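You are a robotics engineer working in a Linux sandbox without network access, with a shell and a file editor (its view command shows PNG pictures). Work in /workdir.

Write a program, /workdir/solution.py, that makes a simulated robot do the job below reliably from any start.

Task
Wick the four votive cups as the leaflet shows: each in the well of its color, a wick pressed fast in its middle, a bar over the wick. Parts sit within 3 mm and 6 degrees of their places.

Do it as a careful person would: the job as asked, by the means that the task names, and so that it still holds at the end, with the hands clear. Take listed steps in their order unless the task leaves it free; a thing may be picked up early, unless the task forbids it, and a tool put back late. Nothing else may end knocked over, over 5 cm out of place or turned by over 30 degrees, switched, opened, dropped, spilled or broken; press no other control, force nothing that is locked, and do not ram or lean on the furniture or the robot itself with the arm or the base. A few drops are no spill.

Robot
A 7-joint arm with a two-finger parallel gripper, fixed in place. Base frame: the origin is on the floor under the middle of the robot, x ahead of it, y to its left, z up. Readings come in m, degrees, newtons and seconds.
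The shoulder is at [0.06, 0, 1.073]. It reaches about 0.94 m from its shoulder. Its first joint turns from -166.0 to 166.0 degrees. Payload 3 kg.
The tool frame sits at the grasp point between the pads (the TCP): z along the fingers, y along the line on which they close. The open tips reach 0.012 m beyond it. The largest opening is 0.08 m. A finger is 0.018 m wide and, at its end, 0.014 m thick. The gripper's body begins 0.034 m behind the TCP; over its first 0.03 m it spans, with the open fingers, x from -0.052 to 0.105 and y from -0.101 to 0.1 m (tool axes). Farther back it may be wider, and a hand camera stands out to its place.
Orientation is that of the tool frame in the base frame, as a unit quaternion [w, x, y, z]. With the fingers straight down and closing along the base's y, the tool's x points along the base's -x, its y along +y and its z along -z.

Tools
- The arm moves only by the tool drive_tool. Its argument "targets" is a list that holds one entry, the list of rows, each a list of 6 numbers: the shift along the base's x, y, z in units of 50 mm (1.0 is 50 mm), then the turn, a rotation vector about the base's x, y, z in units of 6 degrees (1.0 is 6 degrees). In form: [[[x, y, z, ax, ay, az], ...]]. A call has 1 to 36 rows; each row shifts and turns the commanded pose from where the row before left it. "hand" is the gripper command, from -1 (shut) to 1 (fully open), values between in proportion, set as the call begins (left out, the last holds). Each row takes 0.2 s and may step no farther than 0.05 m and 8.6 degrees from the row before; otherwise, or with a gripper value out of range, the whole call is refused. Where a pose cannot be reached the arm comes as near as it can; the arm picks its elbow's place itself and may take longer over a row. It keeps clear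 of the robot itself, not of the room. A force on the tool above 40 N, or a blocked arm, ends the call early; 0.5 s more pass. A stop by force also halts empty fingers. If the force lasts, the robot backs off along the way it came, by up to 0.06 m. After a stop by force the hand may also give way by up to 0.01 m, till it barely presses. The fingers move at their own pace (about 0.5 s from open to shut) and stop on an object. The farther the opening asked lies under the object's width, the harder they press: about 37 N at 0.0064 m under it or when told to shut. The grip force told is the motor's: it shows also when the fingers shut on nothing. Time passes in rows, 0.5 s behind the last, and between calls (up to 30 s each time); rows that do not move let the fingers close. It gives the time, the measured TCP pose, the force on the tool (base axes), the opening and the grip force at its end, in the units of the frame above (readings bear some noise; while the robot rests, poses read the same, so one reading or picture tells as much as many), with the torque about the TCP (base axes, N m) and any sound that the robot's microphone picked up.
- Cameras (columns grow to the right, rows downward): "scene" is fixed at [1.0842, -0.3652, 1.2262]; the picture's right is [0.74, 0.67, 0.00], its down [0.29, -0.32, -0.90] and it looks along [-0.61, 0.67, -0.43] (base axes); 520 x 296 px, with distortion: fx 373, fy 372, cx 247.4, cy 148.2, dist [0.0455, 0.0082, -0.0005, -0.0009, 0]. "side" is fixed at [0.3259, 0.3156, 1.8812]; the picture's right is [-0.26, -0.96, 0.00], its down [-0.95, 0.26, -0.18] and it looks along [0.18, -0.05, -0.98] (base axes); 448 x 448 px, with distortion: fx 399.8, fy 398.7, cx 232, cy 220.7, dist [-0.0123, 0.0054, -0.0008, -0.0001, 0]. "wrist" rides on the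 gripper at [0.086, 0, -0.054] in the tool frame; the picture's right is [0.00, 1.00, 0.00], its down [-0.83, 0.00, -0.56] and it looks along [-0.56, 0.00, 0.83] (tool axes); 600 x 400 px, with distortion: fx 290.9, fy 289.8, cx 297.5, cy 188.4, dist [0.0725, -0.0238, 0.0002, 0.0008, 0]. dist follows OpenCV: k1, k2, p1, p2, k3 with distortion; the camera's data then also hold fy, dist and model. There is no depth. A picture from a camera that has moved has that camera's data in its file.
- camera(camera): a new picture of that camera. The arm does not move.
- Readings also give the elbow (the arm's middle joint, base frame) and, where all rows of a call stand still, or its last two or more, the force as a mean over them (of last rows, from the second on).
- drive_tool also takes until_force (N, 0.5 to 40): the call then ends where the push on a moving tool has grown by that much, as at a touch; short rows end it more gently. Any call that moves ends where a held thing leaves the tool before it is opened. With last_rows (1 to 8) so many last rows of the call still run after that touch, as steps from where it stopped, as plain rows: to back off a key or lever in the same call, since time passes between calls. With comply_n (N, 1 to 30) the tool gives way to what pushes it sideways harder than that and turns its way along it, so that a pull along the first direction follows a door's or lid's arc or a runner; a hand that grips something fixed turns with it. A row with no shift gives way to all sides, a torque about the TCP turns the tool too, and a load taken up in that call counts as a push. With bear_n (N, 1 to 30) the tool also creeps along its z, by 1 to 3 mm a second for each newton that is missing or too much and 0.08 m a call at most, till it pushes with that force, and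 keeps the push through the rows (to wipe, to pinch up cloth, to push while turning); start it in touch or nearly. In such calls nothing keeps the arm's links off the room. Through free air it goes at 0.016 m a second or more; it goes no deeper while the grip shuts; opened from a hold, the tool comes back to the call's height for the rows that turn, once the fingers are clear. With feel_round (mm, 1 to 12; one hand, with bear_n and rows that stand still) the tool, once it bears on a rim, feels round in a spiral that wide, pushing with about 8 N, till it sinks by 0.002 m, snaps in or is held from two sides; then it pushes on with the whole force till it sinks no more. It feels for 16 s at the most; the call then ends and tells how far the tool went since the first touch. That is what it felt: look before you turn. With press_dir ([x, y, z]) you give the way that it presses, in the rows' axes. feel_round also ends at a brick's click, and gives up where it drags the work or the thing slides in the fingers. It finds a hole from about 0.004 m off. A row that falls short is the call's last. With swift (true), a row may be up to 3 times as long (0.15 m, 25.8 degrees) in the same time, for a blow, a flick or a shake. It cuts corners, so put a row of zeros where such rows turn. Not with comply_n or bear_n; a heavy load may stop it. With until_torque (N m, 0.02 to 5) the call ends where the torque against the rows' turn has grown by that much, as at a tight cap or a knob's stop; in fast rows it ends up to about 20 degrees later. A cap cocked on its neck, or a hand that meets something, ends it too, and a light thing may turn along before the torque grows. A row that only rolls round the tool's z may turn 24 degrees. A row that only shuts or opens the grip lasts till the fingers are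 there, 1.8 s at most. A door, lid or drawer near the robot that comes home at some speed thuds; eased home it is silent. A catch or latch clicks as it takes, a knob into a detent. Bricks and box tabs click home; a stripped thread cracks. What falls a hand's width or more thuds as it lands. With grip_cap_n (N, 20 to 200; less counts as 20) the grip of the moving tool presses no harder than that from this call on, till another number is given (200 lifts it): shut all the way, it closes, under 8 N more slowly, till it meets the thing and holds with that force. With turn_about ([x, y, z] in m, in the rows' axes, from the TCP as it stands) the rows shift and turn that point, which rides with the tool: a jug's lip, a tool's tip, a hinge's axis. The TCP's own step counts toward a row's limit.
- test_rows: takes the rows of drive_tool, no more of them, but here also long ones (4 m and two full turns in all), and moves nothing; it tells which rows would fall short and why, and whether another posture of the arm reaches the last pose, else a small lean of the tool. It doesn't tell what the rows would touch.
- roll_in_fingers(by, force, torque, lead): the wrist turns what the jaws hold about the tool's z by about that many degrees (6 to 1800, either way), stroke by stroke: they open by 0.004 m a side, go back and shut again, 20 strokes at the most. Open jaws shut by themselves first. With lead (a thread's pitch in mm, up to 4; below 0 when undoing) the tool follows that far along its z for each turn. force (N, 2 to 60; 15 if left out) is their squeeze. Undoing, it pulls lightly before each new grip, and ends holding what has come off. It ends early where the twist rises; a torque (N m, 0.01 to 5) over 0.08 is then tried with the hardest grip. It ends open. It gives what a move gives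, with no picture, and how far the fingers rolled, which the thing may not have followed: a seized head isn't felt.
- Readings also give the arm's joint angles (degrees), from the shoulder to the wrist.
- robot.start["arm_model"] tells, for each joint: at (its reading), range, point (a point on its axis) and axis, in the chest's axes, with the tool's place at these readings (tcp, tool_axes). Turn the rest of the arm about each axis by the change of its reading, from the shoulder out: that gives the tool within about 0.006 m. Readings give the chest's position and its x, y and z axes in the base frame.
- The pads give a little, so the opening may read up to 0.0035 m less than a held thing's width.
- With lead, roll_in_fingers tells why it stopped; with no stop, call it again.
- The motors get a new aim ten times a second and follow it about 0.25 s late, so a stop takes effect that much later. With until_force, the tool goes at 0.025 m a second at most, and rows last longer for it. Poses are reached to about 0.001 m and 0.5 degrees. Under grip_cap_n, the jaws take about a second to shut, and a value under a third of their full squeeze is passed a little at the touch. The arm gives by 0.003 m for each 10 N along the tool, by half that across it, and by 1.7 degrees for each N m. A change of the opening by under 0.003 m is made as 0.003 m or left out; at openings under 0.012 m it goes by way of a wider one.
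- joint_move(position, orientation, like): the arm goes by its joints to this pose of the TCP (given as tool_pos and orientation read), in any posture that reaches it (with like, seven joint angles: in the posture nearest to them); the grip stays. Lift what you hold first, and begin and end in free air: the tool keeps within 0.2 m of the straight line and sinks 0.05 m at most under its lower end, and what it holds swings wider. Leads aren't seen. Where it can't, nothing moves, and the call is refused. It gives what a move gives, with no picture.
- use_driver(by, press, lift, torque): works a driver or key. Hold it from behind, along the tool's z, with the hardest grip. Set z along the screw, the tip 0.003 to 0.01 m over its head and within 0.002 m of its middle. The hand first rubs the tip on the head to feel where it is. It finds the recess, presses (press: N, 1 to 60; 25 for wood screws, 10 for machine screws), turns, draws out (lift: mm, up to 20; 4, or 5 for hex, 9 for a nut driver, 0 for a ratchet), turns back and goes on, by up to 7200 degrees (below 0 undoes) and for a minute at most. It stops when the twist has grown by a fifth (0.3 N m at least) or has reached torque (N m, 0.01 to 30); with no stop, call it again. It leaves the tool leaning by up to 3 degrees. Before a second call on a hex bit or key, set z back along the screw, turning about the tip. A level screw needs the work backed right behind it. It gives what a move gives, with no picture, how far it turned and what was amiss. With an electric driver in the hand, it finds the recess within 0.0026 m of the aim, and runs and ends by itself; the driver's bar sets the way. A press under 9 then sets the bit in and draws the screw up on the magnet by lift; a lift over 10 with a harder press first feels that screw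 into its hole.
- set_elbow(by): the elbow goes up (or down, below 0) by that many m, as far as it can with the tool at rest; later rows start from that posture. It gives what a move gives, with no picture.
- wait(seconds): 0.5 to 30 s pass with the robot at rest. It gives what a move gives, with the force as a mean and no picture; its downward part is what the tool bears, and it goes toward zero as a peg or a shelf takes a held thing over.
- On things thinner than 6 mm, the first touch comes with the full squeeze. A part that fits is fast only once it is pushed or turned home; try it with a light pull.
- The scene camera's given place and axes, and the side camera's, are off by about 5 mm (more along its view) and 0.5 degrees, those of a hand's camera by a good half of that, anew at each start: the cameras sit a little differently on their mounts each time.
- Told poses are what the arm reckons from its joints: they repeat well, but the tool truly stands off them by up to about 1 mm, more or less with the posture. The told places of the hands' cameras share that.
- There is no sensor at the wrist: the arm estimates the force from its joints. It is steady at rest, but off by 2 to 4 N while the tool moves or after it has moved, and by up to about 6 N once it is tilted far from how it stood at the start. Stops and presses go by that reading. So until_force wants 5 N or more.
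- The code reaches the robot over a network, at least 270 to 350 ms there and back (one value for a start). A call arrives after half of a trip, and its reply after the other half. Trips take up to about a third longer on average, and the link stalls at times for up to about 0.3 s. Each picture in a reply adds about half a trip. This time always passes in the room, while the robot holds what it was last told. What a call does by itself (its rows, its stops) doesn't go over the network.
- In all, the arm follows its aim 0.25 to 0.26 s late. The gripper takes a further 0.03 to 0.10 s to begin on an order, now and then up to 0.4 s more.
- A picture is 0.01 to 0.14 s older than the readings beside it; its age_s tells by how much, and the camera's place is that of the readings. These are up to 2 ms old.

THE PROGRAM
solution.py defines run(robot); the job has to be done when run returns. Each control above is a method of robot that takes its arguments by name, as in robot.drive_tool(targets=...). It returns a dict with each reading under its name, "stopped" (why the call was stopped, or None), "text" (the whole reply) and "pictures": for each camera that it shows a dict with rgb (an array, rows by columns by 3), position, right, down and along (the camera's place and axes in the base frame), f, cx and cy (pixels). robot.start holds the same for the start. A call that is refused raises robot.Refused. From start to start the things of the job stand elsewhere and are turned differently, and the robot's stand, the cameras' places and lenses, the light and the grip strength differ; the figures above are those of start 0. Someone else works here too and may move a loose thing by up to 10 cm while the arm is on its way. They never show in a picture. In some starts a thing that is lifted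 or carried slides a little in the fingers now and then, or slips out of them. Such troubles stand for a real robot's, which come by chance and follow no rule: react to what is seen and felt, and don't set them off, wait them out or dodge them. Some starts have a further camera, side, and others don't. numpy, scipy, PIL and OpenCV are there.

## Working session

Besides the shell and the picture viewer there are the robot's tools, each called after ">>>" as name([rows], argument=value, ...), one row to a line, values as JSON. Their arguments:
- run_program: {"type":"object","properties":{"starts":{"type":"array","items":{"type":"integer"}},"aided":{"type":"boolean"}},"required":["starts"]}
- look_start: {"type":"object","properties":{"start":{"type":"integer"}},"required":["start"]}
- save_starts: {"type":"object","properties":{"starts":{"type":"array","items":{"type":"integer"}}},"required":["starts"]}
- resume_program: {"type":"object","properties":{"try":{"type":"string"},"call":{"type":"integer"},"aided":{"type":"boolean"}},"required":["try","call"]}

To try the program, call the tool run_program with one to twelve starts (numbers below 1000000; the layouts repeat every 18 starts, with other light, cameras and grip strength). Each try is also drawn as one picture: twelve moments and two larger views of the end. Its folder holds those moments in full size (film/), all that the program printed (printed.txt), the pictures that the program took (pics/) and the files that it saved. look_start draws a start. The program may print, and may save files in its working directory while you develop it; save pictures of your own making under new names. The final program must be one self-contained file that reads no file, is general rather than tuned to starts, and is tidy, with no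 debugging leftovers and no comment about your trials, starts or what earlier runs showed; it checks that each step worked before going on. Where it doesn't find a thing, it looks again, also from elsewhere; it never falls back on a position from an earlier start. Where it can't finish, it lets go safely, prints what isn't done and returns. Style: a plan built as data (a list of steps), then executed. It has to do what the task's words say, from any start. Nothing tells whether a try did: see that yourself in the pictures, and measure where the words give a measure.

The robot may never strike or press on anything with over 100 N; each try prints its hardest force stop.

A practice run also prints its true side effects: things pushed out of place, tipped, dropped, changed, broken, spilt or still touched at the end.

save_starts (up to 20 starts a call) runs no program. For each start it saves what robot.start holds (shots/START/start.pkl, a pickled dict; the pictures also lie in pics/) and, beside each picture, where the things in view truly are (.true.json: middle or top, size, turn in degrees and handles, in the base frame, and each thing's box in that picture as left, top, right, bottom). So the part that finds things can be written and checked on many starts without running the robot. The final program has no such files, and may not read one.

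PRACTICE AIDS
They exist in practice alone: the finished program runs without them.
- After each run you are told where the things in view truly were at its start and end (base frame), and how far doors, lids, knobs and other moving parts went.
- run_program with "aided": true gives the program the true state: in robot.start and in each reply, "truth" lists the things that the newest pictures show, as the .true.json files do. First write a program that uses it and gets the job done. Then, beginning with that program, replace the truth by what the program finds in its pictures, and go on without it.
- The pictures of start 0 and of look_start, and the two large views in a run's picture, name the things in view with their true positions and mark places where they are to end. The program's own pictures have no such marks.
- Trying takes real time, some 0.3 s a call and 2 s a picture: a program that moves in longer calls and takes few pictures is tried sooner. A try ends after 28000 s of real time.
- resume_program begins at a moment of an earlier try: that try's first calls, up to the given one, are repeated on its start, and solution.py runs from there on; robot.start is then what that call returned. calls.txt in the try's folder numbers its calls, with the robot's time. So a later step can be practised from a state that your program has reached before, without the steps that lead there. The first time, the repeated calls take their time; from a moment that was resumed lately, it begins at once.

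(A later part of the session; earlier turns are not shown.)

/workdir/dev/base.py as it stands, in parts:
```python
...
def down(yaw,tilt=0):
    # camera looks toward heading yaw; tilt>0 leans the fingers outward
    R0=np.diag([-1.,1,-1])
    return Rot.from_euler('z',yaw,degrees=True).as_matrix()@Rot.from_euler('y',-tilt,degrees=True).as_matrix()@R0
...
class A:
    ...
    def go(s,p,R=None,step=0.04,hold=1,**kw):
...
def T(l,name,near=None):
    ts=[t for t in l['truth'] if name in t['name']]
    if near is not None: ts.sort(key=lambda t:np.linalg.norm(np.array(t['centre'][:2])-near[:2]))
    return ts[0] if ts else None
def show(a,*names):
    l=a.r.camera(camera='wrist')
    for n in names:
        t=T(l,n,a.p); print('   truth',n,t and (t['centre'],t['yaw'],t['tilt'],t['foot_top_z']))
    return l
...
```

```bash
cd /workdir; cat dev/base.py > solution.py; cat >> solution.py <<'E'
def run(robot):
    a=A(robot); R=down(34)
    cup=np.array([0.457,0.5545,0]); ex=-R[:,0]; ey=R[:,1]
    def st(tag): l=a.last; print(tag,np.round((a.p-cup)@np.array([ex,ey,[0,0,1]]).T*1000,1).tolist(),l['force'],l['opening'],(l['stopped'] or '')[:20],[x for x in l['text'].split('\n') if 'heard' in x or 'went' in x])
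    def rel(d,n=1,hold=2,**kw):
        a.last=robot.drive_tool(targets=[[list(np.array(d)/n/0.05)+[0,0,0]]*n+[[0]*6]*hold],**kw); a.p=np.array(a.last['tool_pos'])
    for off in (0.003,0):
      for d in (0.009,0.011,0.013,0.015,0.017):
        a.go(cup+off*ey+[0,0,0.83],R,step=0.01)
        rel([0,0,-0.025],13,0,until_force=5); st('touch')
        rel([0,0,-d],5,5); st('  push %g'%d)
        rel([0,0,d],3); rel([0,0,0.004],3); st('  lift')
        l=show(a,'wick','green')
        if T(l,'green')['foot_top_z'][0]>0.7535: 
            rel([0,0,-0.004],3); a.go(a.p,hand=-0.25,hold=4); show(a,'wick','green'); return
E
```

```text
(no output)
```

>>> resume_program(try="004_start3", call=32, aided=true)

```text
start 3: the program ran to its end; ended at 162 s after 60 calls; force stops 0; side effects: vt wick1 is still touched; picture: runs/009_start3/film.png
truly, at the start (base frame, m): pouring plate middle [0.444, 0.598, 0.75], turned 124.0 degrees; white votive cup middle [0.101, 0.637, 0.766], turned -91.0 degrees; votive wick middle [0.569, 0.375, 0.777], turned 154.0 degrees; centering bar middle [0.429, 0.342, 0.747], turned -171.0 degrees; green votive cup middle [0.254, 0.508, 0.766], turned -152.0 degrees; votive wick middle [0.694, 0.447, 0.777], turned -36.0 degrees; centering bar middle [0.666, 0.337, 0.747], turned -168.0 degrees; blue votive cup middle [0.228, 0.752, 0.766], turned -94.0 degrees; votive wick middle [0.741, 0.241, 0.777], turned -167.0 degrees; centering bar middle [0.66, 0.198, 0.747], turned -142.0 degrees; red votive cup middle [0.356, 0.409, 0.766], turned -79.0 degrees; votive wick middle [0.815, 0.212, 0.777], turned -158.0 degrees; centering bar middle [0.793, 0.305, 0.747], turned 82.0 degrees; leaflet middle [0.609,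 0.74, 0.873], turned -43.0 degrees
truly, at the end (base frame, m): pouring plate middle [0.444, 0.598, 0.75], turned 124.0 degrees; white votive cup middle [0.101, 0.637, 0.766], turned -91.0 degrees; votive wick middle [0.456, 0.553, 0.8], turned 154.0 degrees; centering bar middle [0.429, 0.342, 0.747], turned -171.0 degrees; green votive cup middle [0.457, 0.554, 0.778], turned -153.0 degrees; votive wick middle [0.694, 0.447, 0.777], turned -36.0 degrees; centering bar middle [0.666, 0.337, 0.747], turned -168.0 degrees; blue votive cup middle [0.228, 0.752, 0.766], turned -94.0 degrees; votive wick middle [0.741, 0.241, 0.777], turned -167.0 degrees; centering bar middle [0.66, 0.198, 0.747], turned -142.0 degrees; red votive cup middle [0.356, 0.409, 0.766], turned -79.0 degrees; votive wick middle [0.815, 0.212, 0.777], turned -158.0 degrees; centering bar middle [0.793, 0.305, 0.747], turned 82.0 degrees; leaflet middle [0.609, 0.74, 0.873], turned -43.0 degrees
 825.6] [-0.4, -0.1, -0.5] 0.002 stopped in row 6: th []
  push 0.013 [1.5, 3.7, 825.6] [-3.3, -5.7, 22.8] 0.002  []
  lift [-0.2, 2.8, 829.0] [-0.9, -0.9, 0.5] 0.002  []
   truth wick ([0.455, 0.556, 0.799], 154.0, 2, [0.761, 0.837])
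   truth green ([0.457, 0.555, 0.778], -150.0, 0, [0.752, 0.804])
touch [0.5, 3.0, 825.8] [-1.3, 0.8, 0.7] 0.002 stopped in row 5: th []
  push 0.015 [2.0, 3.9, 825.3] [-4.6, -3.9, 25.8] 0.002  []
  lift [0.5, 3.1, 829.2] [-1.3, -0.3, -0.5] 0.002  []
   truth wick ([0.456, 0.556, 0.8], 154.0, 2, [0.761, 0.838])
   truth green ([0.457, 0.555, 0.778], -150.0, 0, [0.752, 0.804])
touch [0.4, 3.3, 825.4] [-1.6, 0.9, -0.3] 0.002 stopped in row 5: th []
  push 0.017 [1.7, 4.2, 825.1] [-5.2, -4.5, 28.9] 0.002  []
  lift [0.0, 3.1, 829.2] [-1.1, -0.9, 0.1] 0.002  []
   truth wick ([0.455, 0.556, 0.8], 154.0, 2, [0.762, 0.838])
   truth green ([0.457, 0.555, 0.778], -151.0, 0, [0.752, 0.804])
touch [0.4, 0.2, 825.4] [-0.9, 0.3, 0.1] 0.002 stopped in row 6: th []
  push 0.009 [0.6, 0.5, 825.1] [-2.5, -2.3, 15.3] 0.002  []
  lift [-0.9, -0.2, 829.0] [-1.8, -0.3, -0.3] 0.002  []
   truth wick ([0.456, 0.553, 0.8], 154.0, 3, [0.761, 0.838])
   truth green ([0.457, 0.554, 0.778], -152.0, 0, [0.752, 0.804])
touch [0.3, 0.5, 825.1] [-0.7, 0.3, -0.2] 0.002 stopped in row 5: th []
  push 0.011 [1.3, 1.0, 824.8] [-4.3, -4.0, 17.9] 0.002  []
  lift [0.4, -0.3, 828.5] [-0.6, -1.2, 0.7] 0.002  []
   truth wick ([0.457, 0.553, 0.8], 154.0, 3, [0.761, 0.838])
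   truth green ([0.457, 0.554, 0.778], -151.0, 0, [0.752, 0.804])
touch [0.4, 0.2, 825.2] [-1.6, 0.0, 1.2] 0.002 stopped in row 6: th []
  push 0.013 [1.6, 1.2, 824.5] [-5.4, -4.0, 22.1] 0.002  []
  lift [-0.4, 0.4, 828.2] [-1.3, 0.0, -0.6] 0.002  []
   truth wick ([0.456, 0.553, 0.799], 154.0, 3, [0.761, 0.837])
   truth green ([0.457, 0.554, 0.778], -151.0, 0, [0.752, 0.804])
touch [0.9, -0.3, 824.6] [-0.9, 1.3, 0.5] 0.002 stopped in row 6: th []
  push 0.015 [2.6, 0.8, 824.5] [-5.2, -4.0, 26.0] 0.002  []
  lift [0.2, -0.3, 828.2] [-0.2, 0.7, -0.3] 0.002  []
   truth wick ([0.456, 0.553, 0.8], 154.0, 4, [0.761, 0.838])
   truth green ([0.457, 0.554, 0.778], -152.0, 0, [0.752, 0.804])
touch [0.8, 0.7, 825.1] [-0.8, -0.3, 1.2] 0.002 stopped in row 5: th []
  push 0.017 [2.5, 1.3, 824.4] [-4.3, -5.2, 27.9] 0.002  []
  lift [-0.0, 0.1, 828.3] [-1.3, -0.3, -1.4] 0.002  []
   truth wick ([0.456, 0.553, 0.8], 154.0, 5, [0.761, 0.838])
   truth green ([0.457, 0.554, 0.778], -153.0, 0, [0.752, 0.804])
```

```bash
cd /workdir; cat dev/base.py > dev/exp.py; cat >> dev/exp.py <<'E'
def run(robot):
    a=A(robot); R=down(34)
    cup=np.array([0.457,0.5545,0]); ex=-R[:,0]; ey=R[:,1]
    def st(tag): l=a.last; print(tag,np.round((a.p-cup)@np.array([ex,ey,[0,0,1]]).T*1000,1).tolist(),l['force'],l['opening'],(l['stopped'] or '')[:20],[x for x in l['text'].split('\n') if 'heard' in x or 'went' in x])
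    def rel(d,n=1,hold=2,**kw):
        a.last=robot.drive_tool(targets=[[list(np.array(d)/n/0.05)+[0,0,0]]*n+[[0]*6]*hold],**kw); a.p=np.array(a.last['tool_pos'])
    def lift():
        rel([0,0,0.004],3); st('  lift')
        l=show(a,'wick','green'); rel([0,0,-0.004],3)
        return T(l,'green')['foot_top_z'][0]>0.7535
    a.go(cup+[0,0,0.83],R,step=0.01)
    rel([0,0,-0.025],13,0,until_force=5); st('touch')
    for d,hold in PLAN:
        rel([0,0,-d],5,hold); st('  push %g %d'%(d,hold)); show(a,'wick')
        rel([0,0,d],3)
        if lift(): return
        if REL:
            rel([0,0,0],1,3,hand=-0.5); show(a,'wick'); rel([0,0,0],1,3,hand=-1)
            if lift(): return
E
(cat dev/exp.py; echo "PLAN=[(0.004,25),(0.007,25),(0.010,25),(0.013,25),(0.016,25)]; REL=False") > solution.py
```

```text
(no output)
```

>>> resume_program(try="004_start3", call=32, aided=true)

```text
start 3: the program ran to its end; ended at 76 s after 8 calls; force stops 0; side effects: vt wick1 is still touched; picture: runs/010_start3/film.png
truly, at the start (base frame, m): pouring plate middle [0.444, 0.598, 0.75], turned 124.0 degrees; white votive cup middle [0.101, 0.637, 0.766], turned -91.0 degrees; votive wick middle [0.569, 0.375, 0.777], turned 154.0 degrees; centering bar middle [0.429, 0.342, 0.747], turned -171.0 degrees; green votive cup middle [0.254, 0.508, 0.766], turned -152.0 degrees; votive wick middle [0.694, 0.447, 0.777], turned -36.0 degrees; centering bar middle [0.666, 0.337, 0.747], turned -168.0 degrees; blue votive cup middle [0.228, 0.752, 0.766], turned -94.0 degrees; votive wick middle [0.741, 0.241, 0.777], turned -167.0 degrees; centering bar middle [0.66, 0.198, 0.747], turned -142.0 degrees; red votive cup middle [0.356, 0.409, 0.766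], turned -79.0 degrees; votive wick middle [0.815, 0.212, 0.777], turned -158.0 degrees; centering bar middle [0.793, 0.305, 0.747], turned 82.0 degrees; leaflet middle [0.609, 0.74, 0.873], turned -43.0 degrees
truly, at the end (base frame, m): pouring plate middle [0.444, 0.598, 0.75], turned 124.0 degrees; white votive cup middle [0.101, 0.637, 0.766], turned -91.0 degrees; votive wick middle [0.459, 0.554, 0.796], turned 154.0 degrees; centering bar middle [0.429, 0.342, 0.747], turned -171.0 degrees; green votive cup middle [0.458, 0.555, 0.778], turned -150.0 degrees; votive wick middle [0.694, 0.447, 0.777], turned -36.0 degrees; centering bar middle [0.666, 0.337, 0.747], turned -168.0 degrees; blue votive cup middle [0.228, 0.752, 0.766], turned -94.0 degrees; votive wick middle [0.741, 0.241, 0.777], turned -167.0 degrees; centering bar middle [0.66, 0.198, 0.747], turned -142.0 degrees; red votive cup middle [0.356, 0.409, 0.766], turned -79.0 degrees; votive wick middle [0.815, 0.212, 0.777], turned -158.0 degrees; centering bar middle [0.793, 0.305, 0.747], turned 82.0 degrees; leaflet middle [0.609, 0.74, 0.873], turned -43.0 degrees
touch [0.3, 0.1, 825.6] [-1.9, -0.5, -0.1] 0.002 stopped in row 5: th []
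  push 0.004 25 [0.8, 0.2, 825.4] [-3.1, -0.6, 6.8] 0.002  []
   truth wick ([0.459, 0.555, 0.795], 154.0, 0, [0.758, 0.833])
  lift [0.6, 0.4, 829.0] [-0.5, 0.1, -1.3] 0.002  []
   truth wick ([0.458, 0.555, 0.799], 154.0, 0, [0.761, 0.836])
   truth green ([0.457, 0.555, 0.781], -150.0, 0, [0.755, 0.807])
```

```bash
cd /workdir; (cat dev/exp.py; echo "PLAN=[(0.001,1),(0.002,1),(0.004,1),(0.007,1),(0.004,10),(0.004,25)]; REL=False") > solution.py
```

```text
(no output)
```

>>> resume_program(try="004_start3", call=32, aided=true)

```text
start 3: the program ran to its end; ended at 71 s after 8 calls; force stops 0; side effects: vt wick1 is still touched; picture: runs/011_start3/film.png
truly, at the start (base frame, m): pouring plate middle [0.444, 0.598, 0.75], turned 124.0 degrees; white votive cup middle [0.101, 0.637, 0.766], turned -91.0 degrees; votive wick middle [0.569, 0.375, 0.777], turned 154.0 degrees; centering bar middle [0.429, 0.342, 0.747], turned -171.0 degrees; green votive cup middle [0.254, 0.508, 0.766], turned -152.0 degrees; votive wick middle [0.694, 0.447, 0.777], turned -36.0 degrees; centering bar middle [0.666, 0.337, 0.747], turned -168.0 degrees; blue votive cup middle [0.228, 0.752, 0.766], turned -94.0 degrees; votive wick middle [0.741, 0.241, 0.777], turned -167.0 degrees; centering bar middle [0.66, 0.198, 0.747], turned -142.0 degrees; red votive cup middle [0.356, 0.409, 0.766], turned -79.0 degrees; votive wick middle [0.815, 0.212, 0.777], turned -158.0 degrees; centering bar middle [0.793, 0.305, 0.747], turned 82.0 degrees; leaflet middle [0.609, 0.74, 0.873], turned -43.0 degrees
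truly, at the end (base frame, m): pouring plate middle [0.444, 0.598, 0.75], turned 124.0 degrees; white votive cup middle [0.101, 0.637, 0.766], turned -91.0 degrees; votive wick middle [0.458, 0.554, 0.796], turned 154.0 degrees; centering bar middle [0.429, 0.342, 0.747], turned -171.0 degrees; green votive cup middle [0.457, 0.554, 0.778], turned -150.0 degrees; votive wick middle [0.694, 0.447, 0.777], turned -36.0 degrees; centering bar middle [0.666, 0.337, 0.747], turned -168.0 degrees; blue votive cup middle [0.228, 0.752, 0.766], turned -94.0 degrees; votive wick middle [0.741, 0.241, 0.777], turned -167.0 degrees; centering bar middle [0.66, 0.198, 0.747], turned -142.0 degrees; red votive cup middle [0.356, 0.409, 0.766], turned -79.0 degrees; votive wick middle [0.815, 0.212, 0.777], turned -158.0 degrees; centering bar middle [0.793, 0.305, 0.747], turned 82.0 degrees; leaflet middle [0.609, 0.74, 0.873], turned -43.0 degrees
touch [0.3, -0.1, 825.5] [-1.8, -0.5, -0.4] 0.002 stopped in row 5: th []
  push 0.001 1 [0.4, -0.0, 825.5] [-1.4, -0.7, 1.4] 0.002  []
   truth wick ([0.458, 0.554, 0.795], 154.0, 0, [0.758, 0.833])
  lift [0.0, -0.1, 828.9] [-1.1, -0.6, -0.4] 0.002  []
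   truth wick ([0.458, 0.554, 0.799], 154.0, 0, [0.762, 0.837])
   truth green ([0.457, 0.554, 0.782], -150.0, 0, [0.755, 0.808])
```

```bash
cd /workdir; python3 - <<'E'
s=open('dev/exp.py').read()
i=s.index("    a.go(cup+[0,0,0.83],R,step=0.01)")
s=s[:i]+'''    for off,d in PLAN:
        a.go(cup+off[0]*ex+off[1]*ey+[0,0,0.832],R,step=0.01)
        rel([0,0,-0.025],13,0,until_force=5); st('touch %s'%(off,))
        rel([0,0,-d],5,3); st('  push'); show(a,'wick')
        rel([0,0,d],3)
        if lift(): 
            rel([0,0,0],1,3,hand=-0.5); show(a,'wick','green'); return
        if REL:
            rel([0,0,0],1,3,hand=-0.5); show(a,'wick'); rel([0,0,0],1,3,hand=-1)
            if lift(): return
'''
open('dev/exp.py','w').write(s)
E
(cat dev/exp.py; echo "PLAN=[((0,0.009),0.007),((0,0.002),0.007),((0,0.001),0.007),((0,0),0.007)]; REL=False") > solution.py
```

```text
(no output)
```

>>> resume_program(try="004_start3", call=32, aided=true)

```text
start 3: the program ran to its end; ended at 86 s after 18 calls; force stops 0; side effects: none; picture: runs/012_start3/film.png
truly, at the start (base frame, m): pouring plate middle [0.444, 0.598, 0.75], turned 124.0 degrees; white votive cup middle [0.101, 0.637, 0.766], turned -91.0 degrees; votive wick middle [0.569, 0.375, 0.777], turned 154.0 degrees; centering bar middle [0.429, 0.342, 0.747], turned -171.0 degrees; green votive cup middle [0.254, 0.508, 0.766], turned -152.0 degrees; votive wick middle [0.694, 0.447, 0.777], turned -36.0 degrees; centering bar middle [0.666, 0.337, 0.747], turned -168.0 degrees; blue votive cup middle [0.228, 0.752, 0.766], turned -94.0 degrees; votive wick middle [0.741, 0.241, 0.777], turned -167.0 degrees; centering bar middle [0.66, 0.198, 0.747], turned -142.0 degrees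; red votive cup middle [0.356, 0.409, 0.766], turned -79.0 degrees; votive wick middle [0.815, 0.212, 0.777], turned -158.0 degrees; centering bar middle [0.793, 0.305, 0.747], turned 82.0 degrees; leaflet middle [0.609, 0.74, 0.873], turned -43.0 degrees
truly, at the end (base frame, m): pouring plate middle [0.444, 0.598, 0.75], turned 124.0 degrees; white votive cup middle [0.101, 0.637, 0.766], turned -91.0 degrees; votive wick middle [0.457, 0.556, 0.796], turned 154.0 degrees; centering bar middle [0.429, 0.342, 0.747], turned -171.0 degrees; green votive cup middle [0.457, 0.555, 0.778], turned -150.0 degrees; votive wick middle [0.694, 0.447, 0.777], turned -36.0 degrees; centering bar middle [0.666, 0.337, 0.747], turned -168.0 degrees; blue votive cup middle [0.228, 0.752, 0.766], turned -94.0 degrees; votive wick middle [0.741, 0.241, 0.777], turned -167.0 degrees; centering bar middle [0.66, 0.198, 0.747], turned -142.0 degrees; red votive cup middle [0.356, 0.409, 0.766], turned -79.0 degrees; votive wick middle [0.815, 0.212, 0.777], turned -158.0 degrees; centering bar middle [0.793, 0.305, 0.747], turned 82.0 degrees; leaflet middle [0.609, 0.74, 0.873], turned -43.0 degrees
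touch (0, 0.009) [0.8, 8.7, 829.2] [-0.6, 0.3, 0.5] 0.002 stopped in row 5: th []
  push [1.2, 9.0, 829.0] [-1.1, -1.3, 11.7] 0.002  []
   truth wick ([0.454, 0.562, 0.799], 154.0, 0, [0.761, 0.836])
  lift [0.3, 9.6, 832.6] [-0.7, 1.9, -0.5] 0.002  []
   truth wick ([0.453, 0.562, 0.802], 154.0, 0, [0.765, 0.84])
   truth green ([0.457, 0.555, 0.778], -150.0, 0, [0.752, 0.804])
touch (0, 0.002) [0.3, 2.3, 825.6] [-1.1, 0.6, 0.9] 0.002 stopped in row 6: th []
  push [0.9, 2.8, 825.5] [-3.2, -1.5, 12.8] 0.002  []
   truth wick ([0.457, 0.557, 0.795], 154.0, 0, [0.758, 0.833])
  lift [0.1, 2.2, 828.8] [-0.2, -0.2, -0.7] 0.002  []
   truth wick ([0.457, 0.556, 0.799], 154.0, 1, [0.761, 0.837])
   truth green ([0.457, 0.555, 0.781], -150.0, 1, [0.755, 0.808])
   truth wick ([0.457, 0.556, 0.796], 154.0, 0, [0.758, 0.833])
   truth green ([0.457, 0.555, 0.778], -150.0, 0, [0.752, 0.804])
```

```bash
cd /workdir; (cat dev/exp.py; echo "PLAN=[((0,0.003),0.007),((0,0.002),0.007),((0,0.001),0.007),((0,0),0.007)]; REL=True") > solution.py
```

```text
(no output)
```

>>> resume_program(try="004_start3", call=32, aided=true)

```text
start 3: the program ran to its end; ended at 141 s after 56 calls; force stops 0; side effects: vt wick1 is still touched; picture: runs/013_start3/film.png
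truly, at the start (base frame, m): pouring plate middle [0.444, 0.598, 0.75], turned 124.0 degrees; white votive cup middle [0.101, 0.637, 0.766], turned -91.0 degrees; votive wick middle [0.569, 0.375, 0.777], turned 154.0 degrees; centering bar middle [0.429, 0.342, 0.747], turned -171.0 degrees; green votive cup middle [0.254, 0.508, 0.766], turned -152.0 degrees; votive wick middle [0.694, 0.447, 0.777], turned -36.0 degrees; centering bar middle [0.666, 0.337, 0.747], turned -168.0 degrees; blue votive cup middle [0.228, 0.752, 0.766], turned -94.0 degrees; votive wick middle [0.741, 0.241, 0.777], turned -167.0 degrees; centering bar middle [0.66, 0.198, 0.747], turned -142.0 degrees; red votive cup middle [0.356, 0.409, 0.766], turned -79.0 degrees; votive wick middle [0.815, 0.212, 0.777], turned -158.0 degrees; centering bar middle [0.793, 0.305, 0.747], turned 82.0 degrees; leaflet middle [0.609, 0.74, 0.873], turned -43.0 degrees
truly, at the end (base frame, m): pouring plate middle [0.444, 0.598, 0.75], turned 124.0 degrees; white votive cup middle [0.101, 0.637, 0.766], turned -91.0 degrees; votive wick middle [0.458, 0.553, 0.796], turned 154.0 degrees; centering bar middle [0.429, 0.342, 0.747], turned -171.0 degrees; green votive cup middle [0.458, 0.554, 0.778], turned -150.0 degrees; votive wick middle [0.694, 0.447, 0.777], turned -36.0 degrees; centering bar middle [0.666, 0.337, 0.747], turned -168.0 degrees; blue votive cup middle [0.228, 0.752, 0.766], turned -94.0 degrees; votive wick middle [0.741, 0.241, 0.777], turned -167.0 degrees; centering bar middle [0.66, 0.198, 0.747], turned -142.0 degrees; red votive cup middle [0.356, 0.409, 0.766], turned -79.0 degrees; votive wick middle [0.815, 0.212, 0.777], turned -158.0 degrees; centering bar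 middle [0.793, 0.305, 0.747], turned 82.0 degrees; leaflet middle [0.609, 0.74, 0.873], turned -43.0 degrees
825.5] [-1.2, 0.4, 0.2] 0.002 stopped in row 7: th []
  push [0.1, 3.3, 825.4] [-3.5, -2.8, 12.7] 0.002  []
   truth wick ([0.457, 0.557, 0.795], 154.0, 0, [0.758, 0.833])
  lift [-0.2, 2.9, 829.0] [-0.8, 1.0, -0.1] 0.002  []
   truth wick ([0.456, 0.557, 0.799], 154.0, 0, [0.761, 0.837])
   truth green ([0.457, 0.555, 0.778], -150.0, 0, [0.752, 0.804])
   truth wick ([0.457, 0.556, 0.796], 154.0, 2, [0.758, 0.834])
  lift [-0.3, 3.2, 829.2] [-0.1, -1.6, -0.6] 0.002  []
   truth wick ([0.456, 0.557, 0.799], 154.0, 1, [0.761, 0.837])
   truth green ([0.457, 0.555, 0.778], -150.0, 0, [0.752, 0.804])
touch (0, 0.002) [-0.1, 1.9, 825.7] [-0.8, -0.6, 0.7] 0.002 stopped in row 5: th []
  push [0.3, 1.9, 825.5] [-3.7, -3.0, 13.1] 0.002  []
   truth wick ([0.457, 0.556, 0.796], 154.0, 1, [0.758, 0.833])
  lift [0.1, 1.8, 829.3] [-1.6, -0.6, 0.4] 0.002  []
   truth wick ([0.457, 0.556, 0.799], 154.0, 1, [0.761, 0.837])
   truth green ([0.458, 0.556, 0.778], -150.0, 0, [0.752, 0.804])
   truth wick ([0.457, 0.556, 0.796], 154.0, 2, [0.758, 0.834])
  lift [-0.1, 1.9, 829.1] [-0.4, -0.2, -0.3] 0.002  []
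   truth wick ([0.457, 0.556, 0.799], 154.0, 2, [0.761, 0.837])
   truth green ([0.458, 0.556, 0.778], -150.0, 0, [0.752, 0.804])
touch (0, 0.001) [0.1, 0.8, 825.7] [-2.1, 0.3, 1.3] 0.002 stopped in row 6: th []
  push [0.6, 0.9, 825.6] [-5.0, -1.9, 13.6] 0.002  []
   truth wick ([0.458, 0.555, 0.796], 154.0, 2, [0.758, 0.834])
  lift [0.4, 0.8, 829.1] [-1.8, -0.1, 0.4] 0.002  []
   truth wick ([0.458, 0.555, 0.799], 154.0, 2, [0.761, 0.837])
   truth green ([0.458, 0.556, 0.778], -150.0, 0, [0.752, 0.804])
   truth wick ([0.457, 0.555, 0.796], 154.0, 1, [0.758, 0.833])
  lift [0.1, 0.7, 828.8] [-2.6, -1.5, 0.6] 0.002  []
   truth wick ([0.457, 0.555, 0.798], 154.0, 1, [0.761, 0.836])
   truth green ([0.458, 0.556, 0.778], -150.0, 0, [0.752, 0.804])
touch (0, 0) [-0.5, -0.2, 826.2] [-1.7, 0.0, 0.6] 0.002 stopped in row 4: th []
  push [0.5, 0.4, 825.6] [-3.9, -3.2, 10.7] 0.002  []
   truth wick ([0.458, 0.555, 0.796], 154.0, 1, [0.758, 0.833])
  lift [-0.3, -0.6, 829.9] [-1.7, -0.6, 0.3] 0.002  []
   truth wick ([0.458, 0.553, 0.8], 154.0, 1, [0.762, 0.838])
   truth green ([0.457, 0.555, 0.778], -150.0, 0, [0.752, 0.804])
   truth wick ([0.457, 0.554, 0.796], 154.0, 1, [0.758, 0.834])
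  lift [-0.6, -0.7, 829.9] [-1.0, -0.9, -0.3] 0.002  []
   truth wick ([0.458, 0.553, 0.799], 154.0, 1, [0.761, 0.837])
   truth green ([0.458, 0.554, 0.778], -150.0, 0, [0.752, 0.804])
```

```bash
cd /workdir; tail -1 runs/013_start3/calls.txt; sed -e 's/    for off,d in PLAN:/    for off,d,h in PLAN:\n        a.go(a.p+[0,0,h],R,step=0.01,hold=5)/' dev/exp.py > solution.py; echo "PLAN=[((0,0),0.007,0.012),((0,0),0.007,0.03),((0,0),0.007,0.08),((0,0),0.016,0.01)]; REL=False" >> solution.py
```

```text
88 141.2 s drive_tool
```

>>> resume_program(try="013_start3", call=88, aided=true)

```text
start 3: the program ran to its end; ended at 158 s after 11 calls; force stops 0; side effects: none; picture: runs/014_start3/film.png
truly, at the start (base frame, m): pouring plate middle [0.444, 0.598, 0.75], turned 124.0 degrees; white votive cup middle [0.101, 0.637, 0.766], turned -91.0 degrees; votive wick middle [0.569, 0.375, 0.777], turned 154.0 degrees; centering bar middle [0.429, 0.342, 0.747], turned -171.0 degrees; green votive cup middle [0.254, 0.508, 0.766], turned -152.0 degrees; votive wick middle [0.694, 0.447, 0.777], turned -36.0 degrees; centering bar middle [0.666, 0.337, 0.747], turned -168.0 degrees; blue votive cup middle [0.228, 0.752, 0.766], turned -94.0 degrees; votive wick middle [0.741, 0.241, 0.777], turned -167.0 degrees; centering bar middle [0.66, 0.198, 0.747], turned -142.0 degrees; red votive cup middle [0.356, 0.409, 0.766], turned -79.0 degrees; votive wick middle [0.815, 0.212, 0.777], turned -158.0 degrees; centering bar middle [0.793, 0.305, 0.747], turned 82.0 degrees; leaflet middle [0.609, 0.74, 0.873], turned -43.0 degrees
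truly, at the end (base frame, m): pouring plate middle [0.444, 0.598, 0.75], turned 124.0 degrees; white votive cup middle [0.101, 0.637, 0.766], turned -91.0 degrees; votive wick middle [0.458, 0.554, 0.795], turned 154.0 degrees; centering bar middle [0.429, 0.342, 0.747], turned -171.0 degrees; green votive cup middle [0.458, 0.555, 0.778], turned -150.0 degrees; votive wick middle [0.694, 0.447, 0.777], turned -36.0 degrees; centering bar middle [0.666, 0.337, 0.747], turned -168.0 degrees; blue votive cup middle [0.228, 0.752, 0.766], turned -94.0 degrees; votive wick middle [0.741, 0.241, 0.777], turned -167.0 degrees; centering bar middle [0.66, 0.198, 0.747], turned -142.0 degrees; red votive cup middle [0.356, 0.409, 0.766], turned -79.0 degrees; votive wick middle [0.815, 0.212, 0.777], turned -158.0 degrees; centering bar middle [0.793, 0.305, 0.747], turned 82.0 degrees; leaflet middle [0.609, 0.74, 0.873], turned -43.0 degrees
touch (0, 0) [0.8, 0.3, 826.8] [-1.6, -0.4, 1.4] 0.002 stopped in row 6: th []
  push [1.2, 1.0, 826.3] [-3.5, -2.2, 13.3] 0.002  []
   truth wick ([0.459, 0.555, 0.795], 154.0, 1, [0.758, 0.833])
  lift [0.3, 0.1, 829.6] [-0.9, -1.0, -0.5] 0.002  []
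   truth wick ([0.458, 0.554, 0.799], 154.0, 1, [0.761, 0.837])
   truth green ([0.458, 0.555, 0.781], -150.0, 1, [0.755, 0.808])
   truth wick ([0.458, 0.554, 0.795], 154.0, 0, [0.758, 0.833])
   truth green ([0.458, 0.555, 0.778], -150.0, 0, [0.752, 0.804])
```

```bash
cd /workdir; cat > dev/aided.py <<'E'
import numpy as np, json
from scipy.spatial.transform import Rotation as Rot
SH=np.array([0.06,0,1.073])
def frame(h,t): return (Rot.from_euler('ZY',[h,-t],degrees=True).as_matrix())@np.diag([-1.,1,-1])
def polar(p): return np.hypot(p[0]-SH[0],p[1]), np.degrees(np.arctan2(p[1],p[0]-SH[0]))
def cart(r,az,z): return np.array([SH[0]+r*np.cos(np.radians(az)),r*np.sin(np.radians(az)),z])
def unit(h): return np.array([np.cos(np.radians(h)),np.sin(np.radians(h)),0])
class Arm:
    def __init__(s,robot):
        s.r=robot; s.last=robot.start; s.p=np.array(s.last['tool_pos']); s.h=0.; s.t=0.; s.log=[]; s.truth=list(robot.start['truth'])
    def go(s,p,h=None,t=None,step=0.045,hold=1,**kw):
        h=s.h if h is None else h; t=s.t if t is None else t; p=np.array(p,float)
        a=np.array([*polar(s.p),s.p[2],s.h,s.t]); b=np.array([*polar(p),p[2],h,t])
        n=int(max(1,np.ceil(np.linalg.norm(p-s.p)*1.1/step),np.ceil(np.hypot(h-s.h,t-s.t)/8)))
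        Q=[a+(b-a)*i/n for i in range(n+1)]; rows=[]
        for u,v in zip(Q,Q[1:]):
            rows.append(list((cart(*v[:3])-cart(*u[:3]))/0.05)+list(Rot.from_matrix(frame(*v[3:])@frame(*u[3:]).T).as_rotvec(degrees=True)/6))
        rows+=[[0]*6]*hold
        while rows:
            s.last=s.r.drive_tool(targets=[rows[:36]],**kw); rows=rows[36:]
        m=np.array(s.last['tool_pos']); s.h,s.t=h,t
        if s.last['stopped']: 
            s.p=np.array([p[0],p[1],m[2]]) if 'until_force' in kw else m
            if 'as much as was asked' not in s.last['stopped']: print('STOP',s.last['time_s'],s.last['stopped'])
        else: s.p=p if np.linalg.norm(m-p)<0.003 or kw.get('press') else m
        if 'heard' in s.last['text']: print('HEARD',s.last['time_s'],[x for x in s.last['text'].split('\n') if 'heard' in x])
        return s.last
    def up(s,z): s.go([s.p[0],s.p[1],z],step=0.03)
    def pic(s,tag):
        l=s.r.camera(camera='wrist')
        s.log.append(dict(tag=tag,**{k:l[k] for k in('time_s','tool_pos','orientation','opening','joint angles','truth')}))
        json.dump(s.log,open('log.json','w'))
        return l
def near(l,name,p):
    ts=[t for t in l['truth'] if name in t['name']]
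    ts.sort(key=lambda t:np.linalg.norm(np.array(t['centre'][:2])-p[:2]))
    return ts[0] if ts else None
def wrap(h,az,sym): return az+((h-az+sym/2)%sym-sym/2)
def run(robot):
    a=Arm(robot); things={}
    def note(l):
        for t in l['truth']: things[(t['name'],tuple(np.round(t['centre'],2)))]=t
    pl=near(robot.start,'plate',a.p); paz=polar(pl['centre'])[1]
    azs=paz+np.arange(-55,56,22)
    if abs(polar(a.p)[1]-azs[0])>abs(polar(a.p)[1]-azs[-1]): azs=azs[::-1]
    for az in azs:
        a.go(cart(0.52,az,1.05),az,-20); note(a.pic('survey'))
    print('leaflet',[t for t in things.values() if t['name']=='leaflet'])
    c=np.array(pl['centre']); u=unit(pl['yaw']); v=unit(pl['yaw']+90)
    for rel,t,z in ((-90,-10,0.94),(0,0,0.92),(90,-25,0.94),(170,-10,0.95)):
        h=paz+rel; p=c-unit(h)*(z-0.70)*np.tan(np.radians(34+t))*0.9+unit(h)*0.07-unit(paz)*0.03; p[2]=z
        a.go(p,h,t); a.pic('plate')
    wells={k:c+u*d+v*0.0125 for k,d in zip(('white','green','blue','red'),(-.129,-.043,.043,.129))}
    a.go(cart(0.52,paz,0.95),paz,0)
    def lost(tag,l,name,ref):
        t=near(l,name,a.p)
        d=None if t is None else np.round((np.array(t['centre'])-l['tool_pos'])@frame(a.h,a.t)*1000,1)
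        print('  ',tag,l['time_s'],'op',l['opening'],'inhand',d,t and t['tilt'])
        return None if d is None or np.linalg.norm(d)>60 else (np.array(t['centre'])-l['tool_pos'])*[1,1,0]
    def others(p): return [np.array(t['centre']) for t in things.values() if t['name']!='leaflet' and 'plate' not in t['name'] and np.linalg.norm(np.array(t['centre'][:2])-p[:2])>0.02]
    def pick(name,p,z,hand,hov):
        az=polar(p)[1]
        a.go([p[0],p[1],0.91],az,0,hand=hand); l=a.pic('hover '+name); t=near(l,name,p)
        if t is None: print('gone',name); return
        if np.linalg.norm(np.array(t['centre'][:2])-p[:2])>0.004: print('MOVED',name,p,t['centre'],t['tilt'])
        p=np.array(t['centre'])
        if polar(p)[0]>0.785 or t['tilt']>5: print('far/tilted',name); return
        if 'bar' in name: h=wrap(t['yaw'],az,180)
        else:
            def clear(h): return min(min(np.linalg.norm((o-p-k*unit(h+90)*(hand+1)*0.025)[:2]) for o in others(p) for k in(-1,1)),0.06)
            h=max(az+np.array([0,20,-20,45,-45,70,-70]),key=clear)
        a.go([p[0],p[1],hov],h,0); l=a.pic('near '+name); t=near(l,name,p)
        if t is None or np.linalg.norm(np.array(t['centre'][:2])-p[:2])>0.003: print('MOVED late',name,t); a.up(0.91); return
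        a.go([p[0],p[1],z],step=0.005,until_force=10)
        if a.last['stopped']: print('blocked',name); a.up(0.91); return
        a.go(a.p,hand=-1,hold=3); a.up(0.92)
        return lost('lifted '+name,a.pic('lifted '+name),name,p)
    done=[]
    for k,w in wells.items():
        t=[t for t in things.values() if k in t['name']][0]
        if pick(k,np.array(t['centre']),0.781,1,0.84) is None: continue
        h=wrap(pl['yaw']+90,paz,180)
        a.go([w[0],w[1],0.92],h,0); a.go([w[0],w[1],0.83],step=0.03)
        d=lost('over',a.pic('over '+k),k,w)
        if d is None: a.up(0.92); continue
        a.go([*(w-d)[:2],0.808],step=0.01); a.pic('low '+k)
        a.go([*(w-d)[:2],0.785],step=0.002,until_force=6)
        if a.last['tool_pos'][2]>0.796:
            l=robot.drive_tool(targets=[[[0]*6]*2],bear_n=10,feel_round=4); a.p=np.array(l['tool_pos']); print('   felt',a.p)
        a.pic('seated '+k); a.go(a.p,hand=0.8,hold=3); a.up(0.90); t=near(a.pic('placed '+k),k,w); print('   placed',t); done.append(k)
    for kind in ('wick','bar'):
        src=[np.array(t['centre']) for t in things.values() if kind in t['name']]
        src.sort(key=lambda p:polar(p)[0]); ok=[]
        for k,p in zip(done,src):
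            w=wells[k]
            if (pick(kind,p,0.807,-0.3,0.85) if kind=='wick' else pick(kind,p,0.7585,-0.1,0.85)) is None: a.up(0.92); continue
            h=wrap(pl['yaw']+90,paz,180)
            a.go([w[0],w[1],0.92],h,0); a.go([w[0],w[1],0.885 if kind=='wick' else 0.865],step=0.03)
            l=a.pic('over '+kind); d=lost('over',l,kind,w)
            if d is None: a.up(0.92); continue
            w=np.array(near(l,k,w)['centre'])
            a.go([*(w-d)[:2],0.835 if kind=='wick' else 0.855],step=0.015); a.pic('low '+kind)
            a.go([*(w-d)[:2],0.812],step=0.002,until_force=6); print('   touch',a.last['tool_pos'][2])
            if kind=='wick':
                p0=a.p.copy()
                robot.drive_tool(targets=[[[0,0,-0.03,0,0,0]]*5+[[0]*6]*2+[[0,0,0.05,0,0,0]]*3]); a.pic('seated wick')
                a.go(p0+[0,0,0.0045],step=0.002); l=a.pic('pull wick'); print('   pull',near(l,k,w)['foot_top_z']); a.go(p0,step=0.002)
            else: a.pic('seated bar')
            a.go(a.p,hand=-0.3,hold=3); a.up(0.92 if kind=='wick' else 0.90); print('   placed',near(a.pic('placed '+kind),kind,w)); ok.append(k)
        done=ok
E
cp dev/aided.py solution.py
```

```text
(no output)
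```

>>> run_program(starts=[20,21], aided=true)

```text
start 20: the program crashed; ended at 5 s after 2 calls; force stops 0; side effects: none; picture: runs/015_start20/film.png
truly, at the start (base frame, m): pouring plate middle [0.31, 0.586, 0.75], turned -139.0 degrees; white votive cup middle [0.185, 0.658, 0.766], turned -85.0 degrees; votive wick middle [0.48, 0.448, 0.777], turned 171.0 degrees; centering bar middle [0.407, 0.47, 0.747], turned 150.0 degrees; green votive cup middle [0.11, 0.576, 0.766], turned 19.0 degrees; votive wick middle [0.541, 0.441, 0.777], turned 87.0 degrees; centering bar middle [0.617, 0.508, 0.747], turned -142.0 degrees; blue votive cup middle [0.028, 0.644, 0.766], turned 163.0 degrees; votive wick middle [0.721, 0.342, 0.777], turned -60.0 degrees; centering bar middle [0.67, 0.463, 0.747], turned -103.0 degrees; red votive cup middle [0.109, 0.736, 0.766], turned 79.0 degrees; votive wick middle [0.693, 0.29, 0.777], turned -7.0 degrees; centering bar middle [0.518, 0.128, 0.747], turned 28.0 degrees
truly, at the end (base frame, m): pouring plate middle [0.31, 0.586, 0.75], turned -139.0 degrees; white votive cup middle [0.185, 0.658, 0.766], turned -85.0 degrees; votive wick middle [0.48, 0.448, 0.777], turned 171.0 degrees; centering bar middle [0.407, 0.47, 0.747], turned 150.0 degrees; green votive cup middle [0.11, 0.576, 0.766], turned 19.0 degrees; votive wick middle [0.541, 0.441, 0.777], turned 87.0 degrees; centering bar middle [0.617, 0.508, 0.747], turned -142.0 degrees; blue votive cup middle [0.028, 0.644, 0.766], turned 163.0 degrees; votive wick middle [0.721, 0.342, 0.777], turned -60.0 degrees; centering bar middle [0.67, 0.463, 0.747], turned -103.0 degrees; red votive cup middle [0.109, 0.736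, 0.766], turned 79.0 degrees; votive wick middle [0.693, 0.29, 0.777], turned -7.0 degrees; centering bar middle [0.518, 0.128, 0.747], turned 28.0 degrees
Traceback (most recent call last):
  File "solution.py", line 47, in run
    a.go(cart(0.52,az,1.05),az,-20); note(a.pic('survey'))
                                          ~~~~~^^^^^^^^^^
  File "solution.py", line 31, in pic
    s.log.append(dict(tag=tag,**{k:l[k] for k in('time_s','tool_pos','orientation','opening','joint angles','truth')}))
                                   ~^^^
KeyError: 'time_s'

start 21: the program crashed; ended at 3 s after 2 calls; force stops 0; side effects: none; picture: runs/015_start21/film.png
truly, at the start (base frame, m): pouring plate middle [0.444, 0.598, 0.75], turned 124.0 degrees; white votive cup middle [0.101, 0.637, 0.766], turned -91.0 degrees; votive wick middle [0.569, 0.375, 0.777], turned 154.0 degrees; centering bar middle [0.429, 0.342, 0.747], turned -171.0 degrees; green votive cup middle [0.254, 0.508, 0.766], turned -152.0 degrees; votive wick middle [0.694, 0.447, 0.777], turned -36.0 degrees; centering bar middle [0.666, 0.337, 0.747], turned -168.0 degrees; blue votive cup middle [0.228, 0.752, 0.766], turned -94.0 degrees; votive wick middle [0.741, 0.241, 0.777], turned -167.0 degrees; centering bar middle [0.66, 0.198, 0.747], turned -142.0 degrees; red votive cup middle [0.356, 0.409, 0.766], turned -79.0 degrees; votive wick middle [0.815, 0.212, 0.777], turned -158.0 degrees; centering bar middle [0.793, 0.305, 0.747], turned 82.0 degrees
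truly, at the end (base frame, m): pouring plate middle [0.444, 0.598, 0.75], turned 124.0 degrees; white votive cup middle [0.101, 0.637, 0.766], turned -91.0 degrees; votive wick middle [0.569, 0.375, 0.777], turned 154.0 degrees; centering bar middle [0.429, 0.342, 0.747], turned -171.0 degrees; green votive cup middle [0.254, 0.508, 0.766], turned -152.0 degrees; votive wick middle [0.694, 0.447, 0.777], turned -36.0 degrees; centering bar middle [0.666, 0.337, 0.747], turned -168.0 degrees; blue votive cup middle [0.228, 0.752, 0.766], turned -94.0 degrees; votive wick middle [0.741, 0.241, 0.777], turned -167.0 degrees; centering bar middle [0.66, 0.198, 0.747], turned -142.0 degrees; red votive cup middle [0.356, 0.409, 0.766], turned -79.0 degrees; votive wick middle [0.815, 0.212, 0.777], turned -158.0 degrees; centering bar middle [0.793, 0.305, 0.747], turned 82.0 degrees
Traceback (most recent call last):
  File "solution.py", line 47, in run
    a.go(cart(0.52,az,1.05),az,-20); note(a.pic('survey'))
                                          ~~~~~^^^^^^^^^^
  File "solution.py", line 31, in pic
    s.log.append(dict(tag=tag,**{k:l[k] for k in('time_s','tool_pos','orientation','opening','joint angles','truth')}))
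                                   ~^^^
KeyError: 'time_s'
```

```bash
cd /workdir; for d in $(ls -d runs/* | tail -2); do echo $d; ls $d | tr '\n' ' '; sed -e "s/'size': [^]]*], //; s/'name': //; s/'centre': //" $d/printed.txt | cut -c1-130 | grep -v -e '^ *over' | head -40; done
```

```text
runs/015_start20
calls.txt film film.png pics printed.txt solution.py Traceback (most recent call last):
  File "<frozen runpy>", line 203, in _run_module_as_main
  File "<frozen runpy>", line 88, in _run_code
  File "solution.py", line 47, in run
    a.go(cart(0.52,az,1.05),az,-20); note(a.pic('survey'))
                                          ~~~~~^^^^^^^^^^
  File "solution.py", line 31, in pic
    s.log.append(dict(tag=tag,**{k:l[k] for k in('time_s','tool_pos','orientation','opening','joint angles','truth')}))
                                   ~^^^
KeyError: 'time_s'
runs/015_start21
calls.txt film film.png pics printed.txt solution.py Traceback (most recent call last):
  File "<frozen runpy>", line 203, in _run_module_as_main
  File "<frozen runpy>", line 88, in _run_code
  File "solution.py", line 47, in run
    a.go(cart(0.52,az,1.05),az,-20); note(a.pic('survey'))
                                          ~~~~~^^^^^^^^^^
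  File "solution.py", line 31, in pic
    s.log.append(dict(tag=tag,**{k:l[k] for k in('time_s','tool_pos','orientation','opening','joint angles','truth')}))
                                   ~^^^
KeyError: 'time_s'
```

```bash
cd /workdir; python3 - <<'E'
s=open('dev/aided.py').read()
s=s.replace("        l=s.r.camera(camera='wrist')\n","        l={**s.last,**s.r.camera(camera='wrist')}\n")
s=s.replace("SH=np.array","_f=open('out.txt','w')\ndef print(*a): _f.write(' '.join(map(str,a))+'\\n'); _f.flush()\nSH=np.array",1)
open('dev/aided.py','w').write(s)
E
cp dev/aided.py solution.py
```

```text
(no output)
```

>>> run_program(starts=[20,21], aided=true)

```text
start 20: the program ran to its end; ended at 433 s after 253 calls; force stops 0; side effects: none; picture: runs/016_start20/film.png
truly, at the start (base frame, m): pouring plate middle [0.31, 0.586, 0.75], turned -139.0 degrees; white votive cup middle [0.185, 0.658, 0.766], turned -85.0 degrees; votive wick middle [0.48, 0.448, 0.777], turned 171.0 degrees; centering bar middle [0.407, 0.47, 0.747], turned 150.0 degrees; green votive cup middle [0.11, 0.576, 0.766], turned 19.0 degrees; votive wick middle [0.541, 0.441, 0.777], turned 87.0 degrees; centering bar middle [0.617, 0.508, 0.747], turned -142.0 degrees; blue votive cup middle [0.028, 0.644, 0.766], turned 163.0 degrees; votive wick middle [0.721, 0.342, 0.777], turned -60.0 degrees; centering bar middle [0.67, 0.463, 0.747], turned -103.0 degrees; red votive cup middle [0.109, 0.736, 0.766], turned 79.0 degrees; votive wick middle [0.693, 0.29, 0.777], turned -7.0 degrees; centering bar middle [0.518, 0.128, 0.747], turned 28.0 degrees
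truly, at the end (base frame, m): pouring plate middle [0.31, 0.586, 0.75], turned -139.0 degrees; white votive cup middle [0.415, 0.662, 0.778], turned -33.0 degrees; votive wick middle [0.415, 0.661, 0.796], turned -49.0 degrees; centering bar middle [0.351, 0.606, 0.806], turned -48.0 degrees; green votive cup middle [0.35, 0.605, 0.778], turned 65.0 degrees; votive wick middle [0.351, 0.606, 0.796], turned -162.0 degrees; centering bar middle [0.291, 0.554, 0.809], turned -56.0 degrees; blue votive cup middle [0.286, 0.549, 0.782], turned -168.0 degrees; votive wick middle [0.22, 0.492, 0.796], turned 12.0 degrees; centering bar middle [0.219, 0.491, 0.806], turned -44.0 degrees; red votive cup middle [0.221, 0.492, 0.778], turned 124.0 degrees; votive wick middle [0.289, 0.552, 0.8], turned 57.0 degrees; centering bar middle [0.414, 0.661, 0.806], turned 131.0 degrees
truly, parts that move: blue mailer right inner wall turns from 90 (shut) to 0 (open) degrees: 0 at the start, 0 to 0 on the way, 0 at the end

start 21: the program ran to its end; ended at 386 s after 229 calls; force stops 0; side effects: none; picture: runs/016_start21/film.png
truly, at the start (base frame, m): pouring plate middle [0.444, 0.598, 0.75], turned 124.0 degrees; white votive cup middle [0.101, 0.637, 0.766], turned -91.0 degrees; votive wick middle [0.569, 0.375, 0.777], turned 154.0 degrees; centering bar middle [0.429, 0.342, 0.747], turned -171.0 degrees; green votive cup middle [0.254, 0.508, 0.766], turned -152.0 degrees; votive wick middle [0.694, 0.447, 0.777], turned -36.0 degrees; centering bar middle [0.666, 0.337, 0.747], turned -168.0 degrees; blue votive cup middle [0.228, 0.752, 0.766], turned -94.0 degrees; votive wick middle [0.741, 0.241, 0.777], turned -167.0 degrees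; centering bar middle [0.66, 0.198, 0.747], turned -142.0 degrees; red votive cup middle [0.356, 0.409, 0.766], turned -79.0 degrees; votive wick middle [0.815, 0.212, 0.777], turned -158.0 degrees; centering bar middle [0.793, 0.305, 0.747], turned 82.0 degrees
truly, at the end (base frame, m): pouring plate middle [0.444, 0.598, 0.75], turned 124.0 degrees; white votive cup middle [0.506, 0.483, 0.778], turned -143.0 degrees; votive wick middle [0.506, 0.483, 0.795], turned 154.0 degrees; centering bar middle [0.433, 0.421, 0.747], turned -168.0 degrees; green votive cup middle [0.457, 0.554, 0.783], turned 177.0 degrees; votive wick middle [0.411, 0.627, 0.796], turned -26.0 degrees; centering bar middle [0.412, 0.627, 0.806], turned -146.0 degrees; blue votive cup middle [0.411, 0.627, 0.778], turned -137.0 degrees; votive wick middle [0.458, 0.559, 0.8], turned -133.0 degrees; centering bar middle [0.458, 0.561, 0.81], turned -148.0 degrees; red votive cup middle [0.362, 0.699, 0.778], turned -144.0 degrees; votive wick middle [0.362, 0.698, 0.796], turned -146.0 degrees; centering bar middle [0.793, 0.305, 0.747], turned 82.0 degrees
truly, parts that move: blue mailer right inner wall turns from 90 (shut) to 0 (open) degrees: 0 at the start, 0 to 0 on the way, 0 at the end
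```

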